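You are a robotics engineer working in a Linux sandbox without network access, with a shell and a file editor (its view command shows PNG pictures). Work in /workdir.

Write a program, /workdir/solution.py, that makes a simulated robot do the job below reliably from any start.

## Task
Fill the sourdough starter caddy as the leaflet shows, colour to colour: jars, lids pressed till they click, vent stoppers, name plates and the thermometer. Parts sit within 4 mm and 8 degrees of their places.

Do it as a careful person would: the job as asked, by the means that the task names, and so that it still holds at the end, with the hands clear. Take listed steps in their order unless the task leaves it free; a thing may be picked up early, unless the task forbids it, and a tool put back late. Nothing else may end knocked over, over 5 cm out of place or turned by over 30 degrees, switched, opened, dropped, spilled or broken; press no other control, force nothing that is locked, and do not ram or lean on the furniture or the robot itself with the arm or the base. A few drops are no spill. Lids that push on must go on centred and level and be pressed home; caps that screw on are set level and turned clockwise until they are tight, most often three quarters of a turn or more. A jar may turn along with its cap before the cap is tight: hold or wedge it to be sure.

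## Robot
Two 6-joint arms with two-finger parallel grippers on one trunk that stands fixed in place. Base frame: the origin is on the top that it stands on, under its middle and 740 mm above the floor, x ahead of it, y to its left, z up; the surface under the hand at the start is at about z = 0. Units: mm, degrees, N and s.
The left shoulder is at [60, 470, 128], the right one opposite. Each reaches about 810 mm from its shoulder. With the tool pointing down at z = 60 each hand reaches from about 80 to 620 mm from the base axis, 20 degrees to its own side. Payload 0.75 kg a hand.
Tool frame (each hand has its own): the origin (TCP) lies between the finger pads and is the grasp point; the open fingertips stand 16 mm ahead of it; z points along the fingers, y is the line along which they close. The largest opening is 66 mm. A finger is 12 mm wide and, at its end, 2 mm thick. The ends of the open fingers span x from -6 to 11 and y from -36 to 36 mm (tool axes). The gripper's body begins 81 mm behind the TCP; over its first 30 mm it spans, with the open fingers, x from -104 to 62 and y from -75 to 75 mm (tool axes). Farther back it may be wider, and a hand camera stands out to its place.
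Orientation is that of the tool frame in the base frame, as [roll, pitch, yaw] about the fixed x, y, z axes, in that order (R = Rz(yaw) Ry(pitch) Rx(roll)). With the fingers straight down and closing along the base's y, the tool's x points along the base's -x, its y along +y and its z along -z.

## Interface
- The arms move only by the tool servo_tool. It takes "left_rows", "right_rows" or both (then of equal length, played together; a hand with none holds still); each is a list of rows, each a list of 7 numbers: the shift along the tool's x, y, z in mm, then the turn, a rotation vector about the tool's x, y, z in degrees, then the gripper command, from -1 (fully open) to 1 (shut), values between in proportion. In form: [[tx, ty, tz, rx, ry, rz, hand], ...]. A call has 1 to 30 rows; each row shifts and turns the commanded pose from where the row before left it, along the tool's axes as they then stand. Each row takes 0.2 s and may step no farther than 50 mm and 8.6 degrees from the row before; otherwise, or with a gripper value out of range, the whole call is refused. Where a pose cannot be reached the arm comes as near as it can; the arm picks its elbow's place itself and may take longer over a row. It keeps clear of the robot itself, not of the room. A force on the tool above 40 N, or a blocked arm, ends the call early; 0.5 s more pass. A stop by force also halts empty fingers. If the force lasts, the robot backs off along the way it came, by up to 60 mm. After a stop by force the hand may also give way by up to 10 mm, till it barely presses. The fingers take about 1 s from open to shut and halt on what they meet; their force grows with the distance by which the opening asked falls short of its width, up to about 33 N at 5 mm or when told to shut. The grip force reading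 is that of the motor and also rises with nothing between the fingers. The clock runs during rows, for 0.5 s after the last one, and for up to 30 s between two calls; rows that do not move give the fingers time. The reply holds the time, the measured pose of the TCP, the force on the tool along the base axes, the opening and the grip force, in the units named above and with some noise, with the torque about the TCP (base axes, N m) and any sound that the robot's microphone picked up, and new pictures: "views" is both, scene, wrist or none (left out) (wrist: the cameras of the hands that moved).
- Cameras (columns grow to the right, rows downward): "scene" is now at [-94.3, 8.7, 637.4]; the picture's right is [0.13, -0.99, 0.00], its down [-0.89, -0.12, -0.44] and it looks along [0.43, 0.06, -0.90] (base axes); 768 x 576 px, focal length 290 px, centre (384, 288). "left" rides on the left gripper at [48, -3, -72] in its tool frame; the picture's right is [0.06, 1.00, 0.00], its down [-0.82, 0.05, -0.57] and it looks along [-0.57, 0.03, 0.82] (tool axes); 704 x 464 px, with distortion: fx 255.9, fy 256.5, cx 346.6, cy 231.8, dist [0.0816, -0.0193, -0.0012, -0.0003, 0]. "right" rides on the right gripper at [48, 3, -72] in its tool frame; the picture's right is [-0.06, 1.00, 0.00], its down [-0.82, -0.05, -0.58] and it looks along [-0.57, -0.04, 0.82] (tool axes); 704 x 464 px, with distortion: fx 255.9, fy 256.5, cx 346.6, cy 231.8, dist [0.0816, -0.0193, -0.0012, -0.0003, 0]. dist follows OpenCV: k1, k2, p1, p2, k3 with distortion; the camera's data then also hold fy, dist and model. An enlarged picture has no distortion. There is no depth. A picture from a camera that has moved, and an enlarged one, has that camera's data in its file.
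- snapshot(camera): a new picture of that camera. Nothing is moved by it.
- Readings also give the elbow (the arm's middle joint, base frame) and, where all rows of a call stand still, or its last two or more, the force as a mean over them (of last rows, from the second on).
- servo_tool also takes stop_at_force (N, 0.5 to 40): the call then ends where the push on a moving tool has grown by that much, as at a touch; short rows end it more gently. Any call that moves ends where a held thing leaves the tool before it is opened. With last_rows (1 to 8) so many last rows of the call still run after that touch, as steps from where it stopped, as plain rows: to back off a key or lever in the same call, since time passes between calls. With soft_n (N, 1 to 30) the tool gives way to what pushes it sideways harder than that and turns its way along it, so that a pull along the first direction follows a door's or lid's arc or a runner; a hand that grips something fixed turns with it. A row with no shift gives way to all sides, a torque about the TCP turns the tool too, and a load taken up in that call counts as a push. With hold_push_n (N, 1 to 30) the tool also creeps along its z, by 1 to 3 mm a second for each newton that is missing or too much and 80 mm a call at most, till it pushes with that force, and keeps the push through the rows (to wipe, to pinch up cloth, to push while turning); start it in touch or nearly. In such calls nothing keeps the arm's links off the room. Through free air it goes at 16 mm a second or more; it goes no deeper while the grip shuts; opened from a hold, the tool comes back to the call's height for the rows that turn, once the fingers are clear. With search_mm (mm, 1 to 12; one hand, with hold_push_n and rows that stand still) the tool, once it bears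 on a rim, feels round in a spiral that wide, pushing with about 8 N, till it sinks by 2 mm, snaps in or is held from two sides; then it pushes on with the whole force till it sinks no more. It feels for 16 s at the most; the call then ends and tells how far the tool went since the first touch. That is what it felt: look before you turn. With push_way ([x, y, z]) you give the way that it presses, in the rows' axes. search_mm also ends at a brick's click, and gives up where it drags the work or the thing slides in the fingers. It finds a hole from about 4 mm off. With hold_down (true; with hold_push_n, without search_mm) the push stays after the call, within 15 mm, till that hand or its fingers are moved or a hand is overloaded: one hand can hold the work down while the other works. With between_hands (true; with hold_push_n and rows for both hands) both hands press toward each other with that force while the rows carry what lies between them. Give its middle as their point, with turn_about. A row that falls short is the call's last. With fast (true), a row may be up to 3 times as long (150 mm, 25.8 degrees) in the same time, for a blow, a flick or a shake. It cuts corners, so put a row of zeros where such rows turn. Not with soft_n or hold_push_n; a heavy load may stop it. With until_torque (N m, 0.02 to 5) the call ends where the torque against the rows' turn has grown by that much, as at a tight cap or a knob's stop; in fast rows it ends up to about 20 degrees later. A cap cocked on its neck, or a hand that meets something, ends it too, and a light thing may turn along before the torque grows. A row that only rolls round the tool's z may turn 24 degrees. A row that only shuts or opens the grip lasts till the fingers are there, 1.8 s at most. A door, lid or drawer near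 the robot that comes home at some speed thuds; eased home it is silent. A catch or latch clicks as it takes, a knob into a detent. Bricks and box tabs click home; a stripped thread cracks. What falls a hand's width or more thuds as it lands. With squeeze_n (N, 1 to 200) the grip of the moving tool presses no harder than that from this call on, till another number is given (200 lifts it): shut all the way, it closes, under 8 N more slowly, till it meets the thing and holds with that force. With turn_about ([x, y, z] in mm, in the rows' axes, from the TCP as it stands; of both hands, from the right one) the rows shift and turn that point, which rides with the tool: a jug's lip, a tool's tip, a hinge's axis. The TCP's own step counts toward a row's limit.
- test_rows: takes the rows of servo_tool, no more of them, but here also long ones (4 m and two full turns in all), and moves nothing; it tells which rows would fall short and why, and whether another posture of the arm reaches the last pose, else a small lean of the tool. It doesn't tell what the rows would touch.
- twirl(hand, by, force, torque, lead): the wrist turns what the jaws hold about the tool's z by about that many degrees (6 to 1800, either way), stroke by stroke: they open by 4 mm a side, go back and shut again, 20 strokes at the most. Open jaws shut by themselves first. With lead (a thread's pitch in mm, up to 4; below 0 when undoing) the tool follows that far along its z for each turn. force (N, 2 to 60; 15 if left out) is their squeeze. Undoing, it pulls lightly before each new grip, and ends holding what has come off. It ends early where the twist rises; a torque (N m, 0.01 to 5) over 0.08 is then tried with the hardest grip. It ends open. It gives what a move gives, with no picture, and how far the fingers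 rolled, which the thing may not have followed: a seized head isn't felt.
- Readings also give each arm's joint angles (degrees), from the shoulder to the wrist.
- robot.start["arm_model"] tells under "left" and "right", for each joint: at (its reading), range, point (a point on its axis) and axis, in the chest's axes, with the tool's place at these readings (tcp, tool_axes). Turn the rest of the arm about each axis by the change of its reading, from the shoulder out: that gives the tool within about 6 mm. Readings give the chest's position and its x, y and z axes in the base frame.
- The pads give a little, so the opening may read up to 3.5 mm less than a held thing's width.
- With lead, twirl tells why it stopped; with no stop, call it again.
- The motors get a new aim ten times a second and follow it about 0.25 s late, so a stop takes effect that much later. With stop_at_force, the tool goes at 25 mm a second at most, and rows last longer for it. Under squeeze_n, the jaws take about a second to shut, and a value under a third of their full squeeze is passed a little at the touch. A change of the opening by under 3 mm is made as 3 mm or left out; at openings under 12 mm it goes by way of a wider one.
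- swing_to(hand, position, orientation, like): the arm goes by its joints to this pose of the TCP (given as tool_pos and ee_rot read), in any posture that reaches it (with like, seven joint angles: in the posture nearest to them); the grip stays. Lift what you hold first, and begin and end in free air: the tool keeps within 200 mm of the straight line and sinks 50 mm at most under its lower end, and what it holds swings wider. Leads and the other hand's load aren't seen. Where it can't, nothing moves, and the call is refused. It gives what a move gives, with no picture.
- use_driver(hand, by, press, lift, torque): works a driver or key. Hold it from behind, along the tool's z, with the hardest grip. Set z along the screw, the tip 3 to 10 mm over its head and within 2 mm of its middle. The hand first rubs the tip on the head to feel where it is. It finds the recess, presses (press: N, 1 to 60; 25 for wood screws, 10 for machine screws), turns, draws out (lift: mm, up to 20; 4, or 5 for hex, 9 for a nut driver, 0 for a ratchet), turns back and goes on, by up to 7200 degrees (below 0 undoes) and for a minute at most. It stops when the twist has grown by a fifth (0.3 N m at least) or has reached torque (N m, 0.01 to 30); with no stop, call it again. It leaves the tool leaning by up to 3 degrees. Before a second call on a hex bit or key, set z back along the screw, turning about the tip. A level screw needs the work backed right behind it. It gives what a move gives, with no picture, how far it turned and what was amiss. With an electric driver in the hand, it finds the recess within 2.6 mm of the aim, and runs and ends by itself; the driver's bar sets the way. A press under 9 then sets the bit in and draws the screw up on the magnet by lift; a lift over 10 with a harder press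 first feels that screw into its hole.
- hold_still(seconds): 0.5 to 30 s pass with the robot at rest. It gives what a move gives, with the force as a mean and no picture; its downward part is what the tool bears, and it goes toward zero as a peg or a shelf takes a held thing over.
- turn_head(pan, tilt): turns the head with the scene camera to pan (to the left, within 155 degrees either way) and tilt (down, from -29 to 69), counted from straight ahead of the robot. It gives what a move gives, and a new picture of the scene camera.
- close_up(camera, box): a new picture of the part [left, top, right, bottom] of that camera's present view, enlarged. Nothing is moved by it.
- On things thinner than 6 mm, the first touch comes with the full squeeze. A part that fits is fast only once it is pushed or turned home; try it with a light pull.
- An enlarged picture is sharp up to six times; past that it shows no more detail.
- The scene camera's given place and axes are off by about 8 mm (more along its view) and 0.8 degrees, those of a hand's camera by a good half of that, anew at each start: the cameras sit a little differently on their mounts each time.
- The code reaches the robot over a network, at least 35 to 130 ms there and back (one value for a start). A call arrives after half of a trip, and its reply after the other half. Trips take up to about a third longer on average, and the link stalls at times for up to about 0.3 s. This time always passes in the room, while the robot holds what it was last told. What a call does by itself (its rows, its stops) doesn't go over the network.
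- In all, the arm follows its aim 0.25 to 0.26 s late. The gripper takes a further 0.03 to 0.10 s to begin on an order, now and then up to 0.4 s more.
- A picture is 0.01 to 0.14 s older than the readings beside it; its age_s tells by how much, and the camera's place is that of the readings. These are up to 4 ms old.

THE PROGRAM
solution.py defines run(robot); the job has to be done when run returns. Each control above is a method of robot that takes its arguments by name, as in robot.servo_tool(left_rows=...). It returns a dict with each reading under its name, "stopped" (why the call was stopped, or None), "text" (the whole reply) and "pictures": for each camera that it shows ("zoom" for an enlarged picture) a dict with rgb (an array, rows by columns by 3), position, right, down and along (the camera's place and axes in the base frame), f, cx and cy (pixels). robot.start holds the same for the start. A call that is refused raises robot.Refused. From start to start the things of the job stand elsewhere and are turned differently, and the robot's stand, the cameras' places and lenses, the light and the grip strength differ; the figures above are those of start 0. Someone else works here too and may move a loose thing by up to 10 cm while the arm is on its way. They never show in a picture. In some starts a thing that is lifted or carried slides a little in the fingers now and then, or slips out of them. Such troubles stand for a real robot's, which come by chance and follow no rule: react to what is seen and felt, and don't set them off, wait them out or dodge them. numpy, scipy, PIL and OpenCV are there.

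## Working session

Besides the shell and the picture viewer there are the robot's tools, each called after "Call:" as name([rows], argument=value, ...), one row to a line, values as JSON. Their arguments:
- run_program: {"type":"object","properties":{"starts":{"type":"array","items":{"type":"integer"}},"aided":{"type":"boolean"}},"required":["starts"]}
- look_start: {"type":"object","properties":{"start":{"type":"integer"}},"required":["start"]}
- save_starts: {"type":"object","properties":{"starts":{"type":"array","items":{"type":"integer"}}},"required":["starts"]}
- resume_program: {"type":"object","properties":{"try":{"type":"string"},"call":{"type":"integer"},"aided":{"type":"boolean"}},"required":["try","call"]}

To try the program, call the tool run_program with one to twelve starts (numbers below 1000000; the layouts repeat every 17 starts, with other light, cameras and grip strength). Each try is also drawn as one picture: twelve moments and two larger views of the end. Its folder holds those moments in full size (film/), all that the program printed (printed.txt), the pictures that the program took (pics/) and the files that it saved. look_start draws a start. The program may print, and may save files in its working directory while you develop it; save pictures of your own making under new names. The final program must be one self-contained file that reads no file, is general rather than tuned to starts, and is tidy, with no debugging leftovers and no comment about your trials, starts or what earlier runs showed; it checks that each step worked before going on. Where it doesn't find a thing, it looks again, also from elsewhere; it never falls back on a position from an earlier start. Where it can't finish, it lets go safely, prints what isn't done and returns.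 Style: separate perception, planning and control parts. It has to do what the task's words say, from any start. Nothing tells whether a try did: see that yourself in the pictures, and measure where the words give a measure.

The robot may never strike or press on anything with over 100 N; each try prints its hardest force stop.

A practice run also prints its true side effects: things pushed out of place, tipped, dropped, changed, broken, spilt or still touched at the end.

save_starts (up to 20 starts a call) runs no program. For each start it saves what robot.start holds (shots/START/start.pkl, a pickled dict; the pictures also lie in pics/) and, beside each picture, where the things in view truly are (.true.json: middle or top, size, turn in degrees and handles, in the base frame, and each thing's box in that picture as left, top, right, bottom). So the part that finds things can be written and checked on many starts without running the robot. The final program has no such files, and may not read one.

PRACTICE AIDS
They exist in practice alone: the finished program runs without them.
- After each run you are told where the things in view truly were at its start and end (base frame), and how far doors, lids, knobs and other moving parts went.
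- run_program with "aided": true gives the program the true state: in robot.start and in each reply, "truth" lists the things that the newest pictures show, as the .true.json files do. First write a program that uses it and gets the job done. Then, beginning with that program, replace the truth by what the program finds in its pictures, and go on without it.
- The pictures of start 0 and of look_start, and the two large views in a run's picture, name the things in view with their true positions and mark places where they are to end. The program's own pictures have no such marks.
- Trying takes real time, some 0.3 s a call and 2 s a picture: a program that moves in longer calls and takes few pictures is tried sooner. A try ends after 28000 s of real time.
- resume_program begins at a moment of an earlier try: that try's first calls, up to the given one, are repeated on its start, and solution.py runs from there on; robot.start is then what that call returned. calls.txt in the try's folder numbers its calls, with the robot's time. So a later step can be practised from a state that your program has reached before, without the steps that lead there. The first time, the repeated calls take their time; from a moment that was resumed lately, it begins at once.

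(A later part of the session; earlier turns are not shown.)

```bash
cd /workdir; ls; wc -l src/*; cat build.sh; cat src/00_head.py src/10_geometry.py src/12_robot.py src/14_things.py
```

```text
build.sh
dev
mont.py
pics
runs
shots
solution.py
src
start0
v
    16 src/00_head.py
   142 src/10_geometry.py
   116 src/12_robot.py
   131 src/14_things.py
   398 src/20_vision.py
   357 src/30_find.py
   269 src/40_plan.py
   257 src/60_control.py
   275 src/70_hand.py
   210 src/80_job.py
  2171 total
#!/bin/bash
# build.sh            -> dev/sol.py (library with debug lines)
# build.sh final      -> solution.py without debug lines
# build.sh tail.py    -> solution.py = debug build + dev/hooks.py + tail
cd /workdir
cat src/*.py > dev/sol.py; cat dev/hooks.py >> dev/sol.py
if [ "$1" = final ]; then cat src/*.py | grep -v '#dbg' > solution.py
elif [ -n "$1" ]; then cat dev/sol.py $1 > solution.py; fi
"""Fills the sourdough starter caddy: jars, lids, vent stoppers, name plates, thermometer.

The file has five parts: models (geometry, the robot, the things of the job), perception,
planning, control, and the job itself.  Units are mm, degrees and N.  A pose is a 4 x 4 matrix.
"""
import functools
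import itertools
from dataclasses import dataclass, field, replace

import cv2
import numpy as np
from scipy.optimize import least_squares
from scipy.spatial.transform import Rotation

cv2.setNumThreads(1)

# ======================================================================================
# Models: geometry
# ======================================================================================

X, Y, Z = np.eye(3)


def frame(rotation=np.eye(3), position=(0, 0, 0)):
    rotation, position = np.asarray(rotation, float), np.asarray(position, float)
    pose = np.zeros(np.broadcast_shapes(rotation.shape[:-2], position.shape[:-1]) + (4, 4))
    pose[..., :3, :3], pose[..., :3, 3], pose[..., 3, 3] = rotation, position, 1
    return pose


def shift(offset):
    return frame(position=offset)


def turn(vector):
    """Rotation matrices of rotation vectors."""
    vector = np.asarray(vector, float)
    matrices = Rotation.from_rotvec(np.radians(vector.reshape(-1, 3))).as_matrix()
    return matrices.reshape(vector.shape[:-1] + (3, 3))


def about(axis, angle):
    """Rotation matrices about one unit axis."""
    angle = np.radians(np.asarray(angle, float))[..., None, None]
    cross = np.array([[0, -axis[2], axis[1]], [axis[2], 0, -axis[0]], [-axis[1], axis[0], 0]])
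    return np.eye(3) + np.sin(angle) * cross + (1 - np.cos(angle)) * (cross @ cross)


def turn_vector(rotation):
    return np.degrees(Rotation.from_matrix(rotation).as_rotvec())


def turn_between(a, b):
    """The least rotation that takes the direction a to b."""
    return turn(unit(np.cross(a, b)) * angle_between(a, b))


def inverse(pose):
    back = np.swapaxes(pose[..., :3, :3], -1, -2)
    return frame(back, -(back @ pose[..., :3, 3:])[..., 0])


def placed(pose, points):
    """Points given in a pose's frame, in the frame that the pose is given in."""
    points = np.asarray(points, float)
    if points.ndim == 1:
        return pose[..., :3, :3] @ points + pose[..., :3, 3]
    return points @ np.swapaxes(pose[..., :3, :3], -1, -2) + pose[..., None, :3, 3]


def length(vector):
    return np.linalg.norm(vector, axis=-1)


def unit(vector):
    return vector / (length(vector)[..., None] + 1e-12)


def angle_between(a, b):
    return np.degrees(np.arccos(np.clip((unit(a) * unit(b)).sum(-1), -1, 1)))


def heading(vector):
    return np.degrees(np.arctan2(vector[..., 1], vector[..., 0]))


def difference(pose, other):
    """Shift and turn, as six numbers, that lead from the other pose to this one."""
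    return np.r_[pose[:3, 3] - other[:3, 3], turn_vector(pose[:3, :3] @ other[:3, :3].T)]


def close_to(pose, other, distance, angle):
    step = difference(pose, other)
    return length(step[:3]) < distance and length(step[3:]) < angle


def nudged(pose, step):
    return frame(turn(step[..., 3:]) @ pose[:3, :3], pose[:3, 3] + step[..., :3])


def spokes(count):
    """Level unit vectors, evenly spread round the circle."""
    return about(Z, np.arange(count) * 360 / count)[:, :, 0]


def grid(*values):
    return np.array(list(itertools.product(*values)), float)


@dataclass
class Solid:
    """A box (half sizes x, y) or a round piece (foot and top radius) between two heights."""
    is_round: bool
    a: float
    b: float
    low: float
    high: float
    pose: np.ndarray = field(default_factory=frame)

    def at(self, pose):
        return Solid(self.is_round, self.a, self.b, self.low, self.high, pose @ self.pose)

    def corners(self, count=48):
        if self.is_round:
            ring = spokes(count)
            points = np.r_[self.a * ring + self.low * Z, self.b * ring + self.high * Z]
        else:
            points = grid((-self.a, self.a), (-self.b, self.b), (self.low, self.high))
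        return placed(self.pose, points)

    def distance(self, points):
        """Signed distance of points from the solid; a cone counts as a cylinder."""
        local = (points - self.pose[:3, 3]) @ self.pose[:3, :3]
        x, y = local[..., 0], local[..., 1]
        over = np.abs(local[..., 2] - (self.low + self.high) / 2) - (self.high - self.low) / 2
        if self.is_round:
            side = np.sqrt(x * x + y * y) - max(self.a, self.b)
        else:
            side = self._join(np.abs(x) - self.a, np.abs(y) - self.b)
        return self._join(side, over)

    @staticmethod
    def _join(a, b):
        return np.where((a > 0) & (b > 0), np.sqrt(a * a + b * b), np.maximum(a, b))


def box(half_x, half_y, low, high, x=0, y=0):
    return Solid(False, half_x, half_y, low, high, shift([x, y, 0]))


def drum(radius, low, high, x=0, y=0):
    return Solid(True, radius, radius, low, high, shift([x, y, 0]))


def cone(foot_radius, top_radius, low, high):
    return Solid(True, foot_radius, top_radius, low, high)


# ======================================================================================
# Models: the robot
# ======================================================================================

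SHOULDER = {"left": np.array([60, 470, 128.0]), "right": np.array([60, -470, 128.0])}
JOINT_SIGNS = {"left": np.array([-1, 1, 1, -1, 1, -1]), "right": np.ones(6)}
UPPER_ARM, UPPER_ARM_BEND, FOREARM, HAND_LENGTH = 305.85, 11.227, 300.0, 199.7
FULL_OPENING = 66.0
FINGERTIP = np.array([3.5, 0, 16.0])        # midway between the fingers' ends, tool frame
ROBOT_BASE = [drum(52, 0, 30), drum(32, 0, 500).at(frame(about(Y, -14)))] + [
    solid for x, y, _ in SHOULDER.values() for solid in (drum(120, 0, 22, x, y), drum(75, 0, 85, x, y), drum(50, 0, 160, x, y))]
KEEP_OUT = [drum(115, 0, 92, x, y) for x, y, _ in SHOULDER.values()]      # the arms refuse to go in there


def forward(side, joints):
    """Tool pose, wrist and elbow for waist, shoulder, elbow, forearm, pitch and roll angles."""
    q = np.moveaxis(np.asarray(joints, float), -1, 0)
    waist = about(Z, q[0])
    elbow = SHOULDER[side] + UPPER_ARM * (waist @ about(Y, q[1] + UPPER_ARM_BEND))[..., 2]
    forearm = waist @ about(Y, q[1] + q[2])
    wrist = elbow + FOREARM * forearm[..., 2]
    hand = forearm @ about(Z, q[3]) @ about(Y, q[4]) @ about(Z, q[5])
    return frame(hand, wrist + HAND_LENGTH * hand[..., 2]), wrist, elbow


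def backward(side, pose):
    """Joint angles for tool poses; the elbow comes out straight where they are too far."""
    reach = pose[..., :3, 3] - HAND_LENGTH * pose[..., :3, 2] - SHOULDER[side]
    cosine = (length(reach) ** 2 - UPPER_ARM ** 2 - FOREARM ** 2) / (2 * UPPER_ARM * FOREARM)
    bend = np.arccos(np.clip(cosine, -1, 1))
    lean = (np.arctan2(length(reach[..., :2]), reach[..., 2])
            - np.arctan2(FOREARM * np.sin(bend), UPPER_ARM + FOREARM * np.cos(bend)))
    forearm = about(Z, heading(reach)) @ about(Y, np.degrees(lean + bend))
    hand = np.swapaxes(forearm, -1, -2) @ pose[..., :3, :3]
    return np.stack([heading(reach),
                     np.degrees(lean) - UPPER_ARM_BEND,
                     np.degrees(bend) + UPPER_ARM_BEND,
                     heading(hand[..., 2]),
                     angle_between(hand[..., 2], Z),
                     np.degrees(np.arctan2(hand[..., 2, 1], -hand[..., 2, 0]))], -1)


def jacobian(side, joints, point=(0, 0, 0)):
    """How far a point of the tool moves for a degree at each joint."""
    spots = placed(forward(side, joints + np.r_[np.zeros((1, 6)), 1e-3 * np.eye(6)])[0], point)
    return (spots[1:] - spots[0]).T / 1e-3


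class ArmModel:
    """Where the tool and its camera truly are for the joint angles that the motors read."""

    SPREAD = np.array([1.5, 1, 1, 2, 2.5, 10, 10, 2, 2, 2, 2, 1, 1, 5])

    def __init__(self, side, camera):
        self.side = side
        self.nominal_camera = camera        # in the tool frame, as the robot reports it
        self.camera = camera
        self.errors = np.zeros(14)          # five joint offsets, base shift, tool shift and turn

    def tool(self, joints, errors=None):
        offsets, base, tool = self._split(self.errors if errors is None else errors)
        return base @ forward(self.side, joints + offsets)[0] @ tool

    def joints(self, pose):
        offsets, base, tool = self._split(self.errors)
        return backward(self.side, inverse(base) @ pose @ inverse(tool)) - offsets

    def slopes(self, joints, point):
        offsets, _, tool = self._split(self.errors)
        return jacobian(self.side, joints + offsets, placed(tool, point))

    def calibrate(self, sightings, landmark):
        """Fits the errors to (joints, landmark in the tool frame, its covariance) triples."""
        joints, seen, covariances = map(np.array, zip(*sightings))
        floor = np.diag([0.3] * 3 + [0.1] * 3) ** 2
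        weights = np.linalg.inv(np.linalg.cholesky(covariances + floor))

        def residuals(errors):
            misses = [weight @ difference(pose, landmark)
                      for weight, pose in zip(weights, self.tool(joints, errors) @ seen)]
            return np.r_[np.concatenate(misses), errors / self.SPREAD]

        self.errors = least_squares(residuals, self.errors, loss="soft_l1", f_scale=2).x
        return length((self.tool(joints) @ seen)[:, :3, 3] - landmark[:3, 3])

    @staticmethod
    def _split(errors):
        return np.r_[errors[:5], 0], shift(errors[5:8]), frame(turn(errors[11:]), errors[8:11])


def on_fingers(points, opening):
    """Points given as (x, outward from the inner face, z) on both fingers, in the tool frame."""
    points = np.asarray(points, float) + opening / 2 * Y
    return [points, points * [1, -1, 1]]


def finger_hulls(opening):
    """Corners of convex pieces that cover the fingers as the hand's camera sees them."""
    wedge = [(-1.2, 0, 16), (8.7, 0, 16), (-1.2, 2, 16), (8.7, 2, 16), (24.5, 0, -44),
             (20, 26.2, -40), (-31, 8, -64), (-17, 0, -64), (-17, 38, -64), (25, 37, -62)]
    root = [(x, out, z) for out in (0, 34)
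            for x, z in ((25, -45), (31, -52), (32.5, -58), (29, -62), (10, -62))]
    return on_fingers(wedge, opening) + on_fingers(root, opening)


def hand_balls(opening):
    """Balls (x, y, z, radius) in the tool frame that cover the hand, the fingers' ends first."""
    balls = []
    for back in (0, 7, 15, 24, 35, 48, 62, 78):
        thickness, xs = 2 + 0.43 * back, np.linspace(-1 - 0.36 * back, 9 + 0.26 * back, 3)
        balls += [(x, way * (opening / 2 + out), 16 - back, back / 20)
                  for x in xs for out in (0, thickness) for way in (1, -1)]
    balls += [(x, y, -101, 24) for x in (-14, 14) for y in (-54, -27, 0, 27, 54)]
    return np.array(balls + [(52, 0, -88, 28), (-85, 0, -106, 29), (-50, 0, -125, 26), (0, 0, -140, 42)])


# ======================================================================================
# Models: the things of the job
# ======================================================================================

COLOURS = ("red", "yellow", "green", "blue")
STEPS = ("jar", "lid", "stopper", "plate", "thermometer")

# The caddy's frame lies on the table under its middle; x runs along the row, y to the tube.
PLACE_X = (-120.0, -40.0, 40.0, 120.0)
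BOARD = box(163, 67, 0, 24)
RING_Y, RING_TOP, RING_INNER, RING_OUTER = 8.0, 40.5, 26.8, 31.0
SLOT_Y, SLOT_TOP, SLOT_INNER, SLOT_OUTER = -50.0, 33.5, (26.75, 3.25), (30.5, 6.5)
TUBE_Y, TUBE_TOP, TUBE_INNER, TUBE_OUTER = 54.0, 64.0, 2.8, 6.8
TUBE_MOUTH = np.array([0, TUBE_Y, TUBE_TOP])

# A part's frame lies in its middle with z up; a plate's face looks along -y.
SHAPES = {
    "jar": [drum(26, -39, 24.2), drum(23.6, 24.2, 39)],
    "lid": [drum(27.5, -9, 4.1), drum(10, 4.1, 9)],
    "stopper": [cone(3.6, 4.8, -13, -9.2), drum(4.8, -9.2, -2), drum(9, -2, 11), cone(9, 7.5, 11, 13)],
    "plate": [box(26, 2.5, -18, 18)],
    "thermometer": [cone(1, 2.45, -59, -55), drum(2.45, -55, 47.5), drum(17, 47.5, 57.2), cone(17, 15.8, 57.2, 58.7)],
}
SUNK_UP_TO = {"jar": -20, "lid": -10, "stopper": -3, "plate": -4, "thermometer": -15}
LID_BORE = 24.5
JAR_BAND, VENT, DIAL_HUB = drum(26.05, -31, 5.8), drum(5.05, 0, 7.3), drum(1.4, 0, 58.7)
STEM_TIP, STEM, DIAL, _ = SHAPES["thermometer"]
DIAL_MIDDLE = 53 * Z
STARTER_RADIUS, STARTER_LEVEL = 24.2, {"red": 12, "yellow": 19, "green": 15.5, "blue": 10.5}


def orientations(tilt, count, sweep=360):
    return list(about(Z, np.arange(count) * sweep / count) @ about(X, tilt))


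RESTING = {
    "jar": orientations(0, 1) + orientations(15, 6) + orientations(90, 20) + orientations(50, 12) + orientations(180, 1),
    "lid": orientations(0, 1) + orientations(20, 6) + orientations(90, 16) + orientations(180, 1),
    "stopper": orientations(0, 1) + orientations(85, 16),
    "plate": orientations(0, 18, 180) + orientations(90, 12, 180),
}
SEAT = {"jar": (RING_Y, 63), "lid": (RING_Y, 100), "stopper": (RING_Y, 111),
        "plate": (SLOT_Y, 42), "thermometer": (TUBE_Y, 83)}

# The two parts boards; x points away from the end with the holders.
MAT = box(149.6, 129.6, 0, 10)
PLATE_HOLDERS = [box(7, 32, 10, 19, x, y) for x in (-125, -70) for y in (-52, 48)]
SOCKETS = [drum(10, 10, 21, -85, y) for y in (-85, -28, 28, 85)] + [drum(8, 10, 52, -40, -115)]

# The leaflet's frame lies in the middle of its foot; its face looks along -x.
LEAFLET, LEAFLET_LEAN = box(2, 210, 0, 297, 2), 27


def aligned(kind, pose, like):
    """Of the poses in which a part looks the same, the one that is turned most like another."""
    if kind == "plate":
        rotations = pose[:3, :3] @ turn(180 * np.eye(4)[:, 1:])
        return frame(max(rotations, key=lambda rotation: np.trace(rotation.T @ like[:3, :3])), pose[:3, 3])
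    return frame(turn_between(like[:3, 2], pose[:3, 2]) @ like[:3, :3], pose[:3, 3])


@dataclass(eq=False)
class Part:
    kind: str
    colour: str = None
    pose: np.ndarray = None     # None while it is not known where the part is
    place: int = None           # its place in the caddy, once it sits there

    def __str__(self):
        return f"{self.colour} {self.kind}" if self.colour else self.kind

    def solids(self):
        return [] if self.pose is None else [solid.at(self.pose) for solid in SHAPES[self.kind]]


class Bench:
    """What is known of the table and of everything on it."""

    def __init__(self):
        self.table = self.caddy = self.leaflet = self.colour_order = None
        self.mats = []
        self.parts = [Part(kind, colour) for kind in ("jar", "lid", "plate") for colour in COLOURS]
        self.parts += [Part("stopper") for _ in COLOURS] + [Part("thermometer")]

    def slabs(self):
        return [MAT.at(mat) for mat in self.mats] + [BOARD.at(self.caddy)]

    def mat_rims(self):
        rims = [box(MAT.a, 1, 0, MAT.high, 0, y) for y in (-MAT.b, MAT.b)]
        rims += [box(1, MAT.b, 0, MAT.high, x, 0) for x in (-MAT.a, MAT.a)]
        return [rim.at(mat) for rim in rims for mat in self.mats]

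    def fittings(self):
        """Holders, sockets, rings, slots and tubes."""
        steel = [drum(TUBE_OUTER, 0, TUBE_TOP, 0, TUBE_Y)]
        for x in PLACE_X:
            steel += [drum(RING_OUTER, 0, RING_TOP, x, RING_Y), box(*SLOT_OUTER, 0, SLOT_TOP, x, SLOT_Y)]
        groups = zip([self.caddy] + self.mats, (steel, PLATE_HOLDERS, SOCKETS))
        return [solid.at(pose) for pose, solids in groups for solid in solids]

    def others(self, part=None):
        return [solid for other in self.parts if other is not part for solid in other.solids()]

    def floor(self, points):
        """The height of the table, mat or caddy under points."""
        points = np.asarray(points) * [1, 1, 0] + Z
        return np.max([slab.high * (slab.distance(points) < 0) for slab in self.slabs()], 0)

    def is_on_caddy(self, pose):
        return pose is not None and self.floor(pose[:3, 3]) == BOARD.high

    def move_caddy(self, pose):
        for part in self.parts:
            if self.is_on_caddy(part.pose):
                part.pose = pose @ inverse(self.caddy) @ part.pose
        self.caddy = pose

    def slots(self):
        return [self.seat("plate", place) for place in range(len(PLACE_X))]

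    def homes(self, kind):
        """The poses in which holders keep this kind of part standing."""
        if kind != "plate":
            return []
        return self.slots() + [self.mats[0] @ holder.pose @ frame(about(Z, -90), 28 * Z) for holder in PLATE_HOLDERS]

    def seat(self, kind, place):
        x = 0 if kind == "thermometer" else PLACE_X[place]
        return self.caddy @ shift([x, *SEAT[kind]])
```

```bash
cd /workdir; cat src/20_vision.py
```

```text
# ======================================================================================
# Perception: pictures, colours and outlines
# ======================================================================================

def camera_pose(picture):
    u, _, v = np.linalg.svd(np.array([picture[axis] for axis in ("right", "down", "along")]).T)
    return frame(u @ v, picture["position"])


def sample(image, pixels, outside=0):
    flat = pixels.reshape(len(pixels), -1, 2).astype(np.float32)
    values = cv2.remap(image, flat, None, cv2.INTER_LINEAR, borderValue=outside)
    return values.reshape(pixels.shape[:-1] + image.shape[2:])


def paint(image, pixels, value, rim=0):
    """Fills the convex hull of some pixels, and a rim round it."""
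    hull = cv2.convexHull(np.round(np.clip(pixels, -2e4, 2e4) * 8).astype(np.int32))
    cv2.fillConvexPoly(image, hull, value, cv2.LINE_8, 3)
    if rim:
        cv2.polylines(image, [hull], True, value, 2 * rim + 1, cv2.LINE_8, 3)


@dataclass
class View:
    """A picture without distortion, with its lens and the pose of its camera."""
    rgb: np.ndarray
    focal: float
    centre: np.ndarray
    pose: np.ndarray
    blinds: list = field(default_factory=list)      # corners of the robot's pieces in the way
    joints: np.ndarray = None                       # of the arm that carries the camera
    opening: float = FULL_OPENING

    def depth(self, points):
        return (points - self.pose[:3, 3]) @ self.pose[:3, 2]

    def project(self, points):
        local = (points - self.pose[:3, 3]) @ self.pose[:3, :3]
        return self.focal * local[..., :2] / np.maximum(local[..., 2:], 5) + self.centre

    def rays(self, pixels):
        flat = (np.asarray(pixels, float) - self.centre) / self.focal
        return flat @ self.pose[:3, :2].T + self.pose[:3, 2]

    def at_height(self, pixels, height):
        rays = self.rays(pixels)
        return self.pose[:3, 3] + rays * (height - self.pose[2, 3]) / np.minimum(rays[..., 2:], -1e-3)

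    def shows(self, points, margin=0):
        pixels, size = self.project(points), np.array(self.rgb.shape[1::-1])
        return ((pixels >= margin) & (pixels < size - margin)).all(-1) & (self.depth(points) > 20)

    def scale(self, point):
        """Pixels to the mm."""
        return self.focal / max(self.depth(point), 20)

    def around(self, point, radius):
        """The piece of the view that shows the surroundings of a point."""
        size = np.array(self.rgb.shape[1::-1])
        middle, half = self.project(point).clip(0, size), 1.3 * radius * self.scale(point)
        (left, top), (right, bottom) = np.clip([middle - half, middle + half], 0, size).astype(int)
        return replace(self, rgb=self.rgb[top:bottom, left:right].copy(), centre=self.centre - (left, top))

    def shrunk(self, factor):
        rgb = cv2.resize(self.rgb, None, fx=1 / factor, fy=1 / factor, interpolation=cv2.INTER_AREA)
        return replace(self, rgb=rgb, focal=self.focal / factor, centre=(self.centre + 0.5) / factor - 0.5)

    def cover(self, solids=()):
        """For each pixel, the depth beyond which the robot or one of the solids hides things."""
        cover = np.full(self.rgb.shape[:2], 1e4, np.float32)
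        hulls = self.blinds + [solid.corners(16) for solid in solids]
        for corners in sorted(hulls, key=lambda corners: -self.depth(corners).mean()):
            if self.depth(corners).max() > 20:
                paint(cover, self.project(corners), float(self.depth(corners).mean()), rim=2)
        return cover


def colour_gains(view, spots):
    """The gains that even out a camera's colour cast, from spots that are mostly bare table."""
    colours = sample(view.rgb, view.project(spots[view.shows(spots)])).astype(float)
    lit = colours[colours[:, 1] >= np.percentile(colours[:, 1], 45)]
    return np.array([185, 170, 138]) / np.median(lit, 0)


def ramp(value, start, end):
    return np.clip((value - start) / (end - start), 0, 1)


def likeness(rgb, cue):
    """How much each pixel looks like a colour or a material; a full step is 1."""
    red, green, blue = np.moveaxis(np.log(rgb.astype(np.float32) + 8), -1, 0)
    if cue == "red":
        return ramp(red - green, 0.55, 0.85) * ramp(green - blue, 0.6, 0.4)
    if cue == "yellow":
        return ramp(green - blue, 0.45, 0.85) * ramp(red - green, -0.15, 0)
    if cue == "green":
        return ramp(green - red, 0.15, 0.45) * ramp(green - blue, 0, 0.15)
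    if cue == "blue":
        return ramp(blue - red, 0.35, 0.75) * ramp(blue - green, 0.05, 0.2)
    if cue == "shaded blue":
        return ramp(blue - red, 0.1, 0.75) * ramp(blue - green, 0.05, 0.2)
    if cue == "wood":
        return (ramp(red - green, 0.14, 0.3) * ramp(red - green, 0.8, 0.65)
                * ramp(green - blue, 0.7, 0.5) * ramp(green, 5.0, 4.8))
    if cue == "mat":
        return (ramp(blue - red, -0.1, 0.05) * ramp(blue - red, 0.55, 0.4)
                * ramp(green, 5.2, 5.05) * ramp(green, 3.9, 4.15) * ramp(green - blue, 0.15, 0.05))
    if cue == "table":
        return ramp(green - blue, 0.1, 0.16) * ramp(green - blue, 0.42, 0.34) * ramp(green, 4.3, 4.5)
    if cue == "white":
        return 3 * np.minimum(red, blue)
    if cue == "neutral":
        return -7 * (np.abs(red - green) + np.abs(green - blue))
    if cue == "grey":
        return ramp(red - blue, 0.24, 0.16) * ramp(red - blue, -0.07, -0.01) * ramp(green, 4.1, 4.4)
    if cue == "light":
        return 2 * np.maximum(np.maximum(red, green), blue)
    if cue == "steel":
        return 1.5 * (green + blue)
    if cue == "dark":
        return -2 * np.minimum(np.maximum(red, blue), 4.7)
    raise ValueError(cue)


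@dataclass
class Edges:
    """Points on a thing's edges (its own frame) and the picture's normals toward the cue.

    Without a cue, as for glass and steel, the first edge met from outside is meant.
    """
    points: np.ndarray
    normals: np.ndarray
    cue: str = None
    weight: float = 1.0

    def only(self, chosen):
        return replace(self, points=self.points[chosen], normals=self.normals[chosen])


def line(start, end, inward, count):
    start, end = np.asarray(start, float), np.asarray(end, float)
    points = start + (end - start) * (np.arange(count)[:, None] + 0.5) / count
    return np.stack(np.broadcast_arrays(points, unit(end - start), inward), 1)


def circle(centre, radius, inside, count):
    out = spokes(count)
    return np.stack([centre + radius * out, np.cross(Z, out), -out if inside else out], 1)


def drawn_edges(view, pose, curves, cue, weight=1.0):
    """Edges along lines and circles: rows of (point, tangent, way to the cue's side)."""
    points, tangents, inward = np.moveaxis(np.concatenate(curves), 1, 0)
    pixels, ahead, aside = (view.project(placed(pose, points + 0.1 * step))
                            for step in (0, tangents, inward))
    normals = unit((ahead - pixels)[:, ::-1] * [1, -1])
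    return Edges(points, normals * np.sign(((aside - pixels) * normals).sum(1))[:, None], cue, weight)


def silhouette(view, pose, solids, cue, weight=1.0, count=130):
    """Edges along the outline of a group of convex solids."""
    loops = []
    for solid in solids:
        corners = solid.corners()
        pixels = view.project(placed(pose, corners))
        order = cv2.convexHull(pixels.astype(np.float32), returnPoints=False)[:, 0]
        sides = pixels[np.roll(order, -1)] - pixels[order]
        loops.append((corners[order], pixels[order], length(sides), unit(sides[:, ::-1] * [-1, 1])))
    spacing = max(sum(loop[2].sum() for loop in loops) / count, 1.5)
    points, normals = [], []
    for own, (corners, _, sizes, inward) in enumerate(loops):
        ends = np.r_[0, np.cumsum(sizes)]
        part, side = np.modf(np.interp(np.arange(spacing / 2, ends[-1], spacing), ends, range(len(ends))))
        side = side.astype(int) % len(corners)
        spots = corners[side] + part[:, None] * (np.roll(corners, -1, 0)[side] - corners[side])
        beyond = view.project(placed(pose, spots)) - 0.7 * inward[side]
        free = np.ones(len(spots), bool)
        for other, (_, pixels, _, walls) in enumerate(loops):
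            if other != own:
                free &= (((beyond[:, None] - pixels) * walls).sum(-1) < 0).any(1)
        points.append(spots[free])
        normals.append(inward[side][free])
    return Edges(np.concatenate(points), np.concatenate(normals), cue, weight)


def match_edges(view, cover, pose, edges, span):
    """Seeks each edge within span pixels; gives where it lies, whether found, whether in sight."""
    points = placed(pose, edges.points)
    pixels = view.project(points)
    steps = np.arange(-2 * np.ceil(span) - 5, 2 * np.ceil(span) + 6) / 2
    probes = pixels[:, None] + steps[:, None] * edges.normals[:, None]
    clear = sample(cover, probes) > view.depth(points)[:, None]
    clear &= ((probes > 1) & (probes < np.array(view.rgb.shape[1::-1]) - 2)).all(-1)
    rgb = sample(view.rgb, probes).astype(np.float32)
    contrast = length(rgb[:, 6:-2] - rgb[:, 2:-6])
    merit = contrast / (contrast + 30) * (contrast > 7) * (clear[:, 8:] & clear[:, :-8])
    if edges.cue:
        alike = np.array([likeness(rgb, cue) for cue in edges.cue.split(" or ")])
        merit *= np.clip((alike[..., 8:] - alike[..., :-8]).max(0), 0, 1)
    else:
        merit[:, 5:] *= 1 - 0.8 * ramp(np.maximum.accumulate(contrast * clear[:, :-8], 1)[:, :-5], 9, 22)
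    peaks = (contrast[:, 1:-1] >= contrast[:, :-2]) & (contrast[:, 1:-1] > contrast[:, 2:])
    merit = merit[:, 1:-1] * peaks * np.exp(-0.5 * (steps[5:-5] / span) ** 2)
    best, rows = merit.argmax(1), np.arange(len(points))
    before, peak, after = (contrast[rows, best + k] for k in range(3))
    offset = steps[5 + best] + 0.25 * (before - after) / np.minimum(before + after - 2 * peak, -1e-3)
    middle = len(steps) // 2
    in_sight = clear[:, middle - 4] & clear[:, middle + 4] & (view.depth(points) > 25)
    found = in_sight & (merit.max(1) > 0.06)
    return pixels + (offset * found)[:, None] * edges.normals, found, in_sight


def seek(view, outline, poses, offsets, blur, solids=()):
    """Gives each pose the offset at which its outline is seen best; the best poses come first."""
    cover, maps, ranked = view.cover(solids), {}, []
    for pose in poses:
        score, total = 0, 1e-6
        for edges in outline(view, pose):
            if edges.cue not in maps:
                layers = [likeness(view.rgb, cue) for cue in edges.cue.split(" or ")] if edges.cue else cv2.split(view.rgb / np.float32(40))
                maps[edges.cue] = [cv2.GaussianBlur(layer, (0, 0), blur) for layer in layers]
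            stride = len(edges.points) // 40 + 1
            points, normals = placed(pose, edges.points[::stride]) + offsets[:, None], edges.normals[::stride]
            if len(normals):
                pixels = view.project(points)
                steps = [sample(layer, pixels + 1.3 * blur * normals) - sample(layer, pixels - 1.3 * blur * normals)
                         for layer in maps[edges.cue]]
                steps = np.max(steps if edges.cue else np.abs(steps), 0).clip(0, 0.7)
                hidden = (sample(cover, pixels) < view.depth(points)) | ~view.shows(points, 2 * blur + 1)
                score = score + stride * edges.weight * np.where(hidden, 0.15, steps).sum(1)
                total += stride * edges.weight * len(normals)
        ranked.append((np.max(score) / total, shift(offsets[np.argmax(score)]) @ pose))
    return [pose for _, pose in sorted(ranked, key=lambda entry: -entry[0])]


@dataclass
class Fit:
    pose: np.ndarray
    support: float          # share of the edges in sight that the pictures bear out
    in_sight: float         # how many edges are in sight
    covariance: np.ndarray = None

    @property
    def count(self):
        return self.support * self.in_sight

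    @property
    def refuted(self):
        return self.support < 0.5 and self.in_sight > 15


def fit_pose(views, outline, pose, spread, spans, solids=(), axes=np.eye(3), expected=None):
    """Moves a thing till its outline lies on the pictures' edges.

    spread holds the doubt of the expected pose (shift and turn along the axes), spans the
    search widths in pixels from round to round, solids whatever may hide the thing.
    """
    expected = pose if expected is None else expected
    covers = [view.cover(solids) for view in views]
    prior = np.kron(np.eye(2), axes.T) / np.asarray(spread, float)[:, None]
    prior = prior.T @ prior
    for span in spans:
        scale = max(span / 3, 0.7)
        matches = [(view, edges, *match_edges(view, cover, pose, edges, span))
                   for view, cover in zip(views, covers)
                   for edges in outline(view, pose) if len(edges.points)]
        for _ in range(4):
            information, pull = prior.copy(), prior @ difference(expected, pose)
            borne_out, in_sight = 0, 1e-6
            for view, edges, targets, found, visible in matches:
                points = placed(pose, edges.points)
                pixels = view.project(points)
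                misses = ((targets - pixels) * edges.normals).sum(1)
                slopes = ((view.project(points[:, None] + 0.01 * np.eye(3)) - pixels[:, None])
                          * edges.normals[:, None]).sum(-1) / 0.01
                slopes = np.c_[slopes, np.radians(np.cross(points - pose[:3, 3], slopes))]
                weights = edges.weight * found / (1 + (misses / (1.5 * scale)) ** 2) ** 2 / scale ** 2 / 3
                information += slopes.T @ (slopes * weights[:, None])
                pull += slopes.T @ (weights * misses)
                borne_out += edges.weight * (found & (np.abs(misses) < 2 * scale)).sum()
                in_sight += edges.weight * visible.sum()
            pose = nudged(pose, np.linalg.solve(information, pull))
    return Fit(pose, borne_out / in_sight, in_sight, np.linalg.inv(information))


def finger_outline(view, pose):
    curves = []
    for ends, inward, count in (([(-0.2, -0.1, 16), (7.7, -0.1, 16)], Y, 12),
                                ([(-1.2, -0.1, 16), (-25.2, 6.65, -50)], X + Y, 24),
                                ([(8.7, 2, 16), (20, 26.25, -40)], -X, 24)):
        for points, mirror in zip(on_fingers(ends, view.opening), (1, -1)):
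            curves.append(line(*points, inward * [1, mirror, 1], count))
    return [drawn_edges(view, pose, curves, "dark")]


def steel_curves():
    """The upper edges of the caddy's rings, slots and tube."""
    curves = [circle(TUBE_MOUTH, TUBE_OUTER, True, 12)]
    for x in PLACE_X:
        curves += [circle([x, RING_Y, RING_TOP], RING_OUTER, True, 32),
                   circle([x, RING_Y, RING_TOP - 2], RING_INNER, False, 32)]
        slot = np.array([x, SLOT_Y, SLOT_TOP])
        for way, (half, inward) in itertools.product((1, -1), ((SLOT_INNER, 1), (SLOT_OUTER, -1))):
            side, end = slot + way * half[1] * Y, slot + way * half[0] * X
            curves += [line(side - 25 * X, side + 25 * X, way * inward * Y, 6),
                       line(end - (half[1] - 1) * Y, end + (half[1] - 1) * Y, way * inward * X, 2)]
    return curves


def slab_curves(slab, eye, count):
    """The upper edges of a box whose side faces are turned away from the eye, and the others."""
    far, near = [], []
    for out, half, along in ((X, slab.a, slab.b * Y), (-X, slab.a, slab.b * Y),
                             (Y, slab.b, slab.a * X), (-Y, slab.b, slab.a * X)):
        facing = eye @ out > half
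        middle = out * half + (slab.low if facing else slab.high) * Z
        (near if facing else far).append(line(middle - 0.96 * along, middle + 0.96 * along, -out, count))
    return far, near


def slab_outline(view, pose, slab, cue, foot_weight):
    far, near = slab_curves(slab, placed(inverse(pose), view.pose[:3, 3]), 24)
    return [drawn_edges(view, pose, curves, cue, weight)
            for curves, weight in ((far, 1.0), (near, foot_weight)) if curves]


def caddy_outline(view, pose):
    return [drawn_edges(view, pose, steel_curves(), "steel")] + slab_outline(view, pose, BOARD, "wood", 0.1)


def tube_outline(view, pose):
    """The dark hole at the foot of the tube's funnel."""
    return [drawn_edges(view, pose, [circle(TUBE_MOUTH - 1.5 * Z, TUBE_INNER, True, 48)], "dark")]


def mat_outline(view, pose):
    return slab_outline(view, pose, MAT, "neutral", 0.5)


def leaflet_outline(view, pose):
    left, up = LEAFLET.b * Y, 0.35 * LEAFLET.high * Z
    curves = [line(left, -left, Z, 40), line(left, left + up, -Y, 12), line(-left, up - left, Y, 12)]
    return [drawn_edges(view, pose, curves, "neutral")]


def jar_outline(view, pose, colour):
    eye = placed(inverse(pose), view.pose[:3, 3])
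    curves = []
    for height, inward in ((JAR_BAND.low, Z), (JAR_BAND.high, -Z)):
        rim = circle(height * Z, JAR_BAND.a, True, 72)
        rim[:, 2] = inward
        curves.append(rim[spokes(72) @ eye > JAR_BAND.a + 0.03 * length(eye)])
    if length(eye[:2]) > 1.1 * JAR_BAND.a:
        for way in (1, -1):
            out = about(Z, heading(eye) + way * np.degrees(np.arccos(JAR_BAND.a / length(eye[:2]))))[:, 0]
            curves.append(line(JAR_BAND.a * out + JAR_BAND.low * Z, JAR_BAND.a * out + JAR_BAND.high * Z, -out, 8))
    outline = [drawn_edges(view, pose, curves, colour), silhouette(view, pose, SHAPES["jar"], None, 0.5)]
    if eye[2] > 0.3 * length(eye):
        outline.append(drawn_edges(view, pose, [circle(STARTER_LEVEL[colour] * Z, STARTER_RADIUS, True, 36)], "light", 0.7))
    return outline


def lid_outline(view, pose, colour):
    from_above = placed(inverse(pose), view.pose[:3, 3])[2] > 0
    hole = circle(VENT.high * Z, VENT.a, False, 24) if from_above else circle(-9 * Z, LID_BORE, False, 36)
    return [silhouette(view, pose, SHAPES["lid"], colour), drawn_edges(view, pose, [hole], "light", 0.7)]


def stopper_outline(view, pose, _):
    plug_in_shade = pose[2, 2] > 0.7
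    return [silhouette(view, pose, SHAPES["stopper"][2 if plug_in_shade else 0:], "white or neutral")]


def plate_outline(view, pose, colour):
    return [silhouette(view, pose, SHAPES["plate"], "shaded blue" if colour == "blue" else colour)]


def thermometer_outline(view, pose, _):
    edges = silhouette(view, pose, SHAPES["thermometer"], None, count=260)
    dial = edges.points[:, 2] > DIAL.low - 0.1
    outline = [edges.only(dial), replace(edges.only(~dial), weight=0.5)]
    if view.scale(pose[:3, 3]) > 2.5 and angle_between(view.pose[:3, 3] - placed(pose, DIAL.high * Z), pose[:3, 2]) < 70:
        outline.append(drawn_edges(view, pose, [circle(DIAL_HUB.high * Z, DIAL_HUB.a, False, 20)], "light"))
    return outline


def part_outline(part, sunk=False):
    """The outline function of a part; of a sunk one, the lower end is hidden in its holder."""
    whole = {"jar": jar_outline, "lid": lid_outline, "stopper": stopper_outline,
             "plate": plate_outline, "thermometer": thermometer_outline}[part.kind]
    lowest = SUNK_UP_TO[part.kind] if sunk else -np.inf

    def outline(view, pose):
        groups = [edges.only(edges.points[:, 2] > lowest) for edges in whole(view, pose, part.colour)]
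        return [edges for edges in groups if len(edges.points)]

    return outline
```

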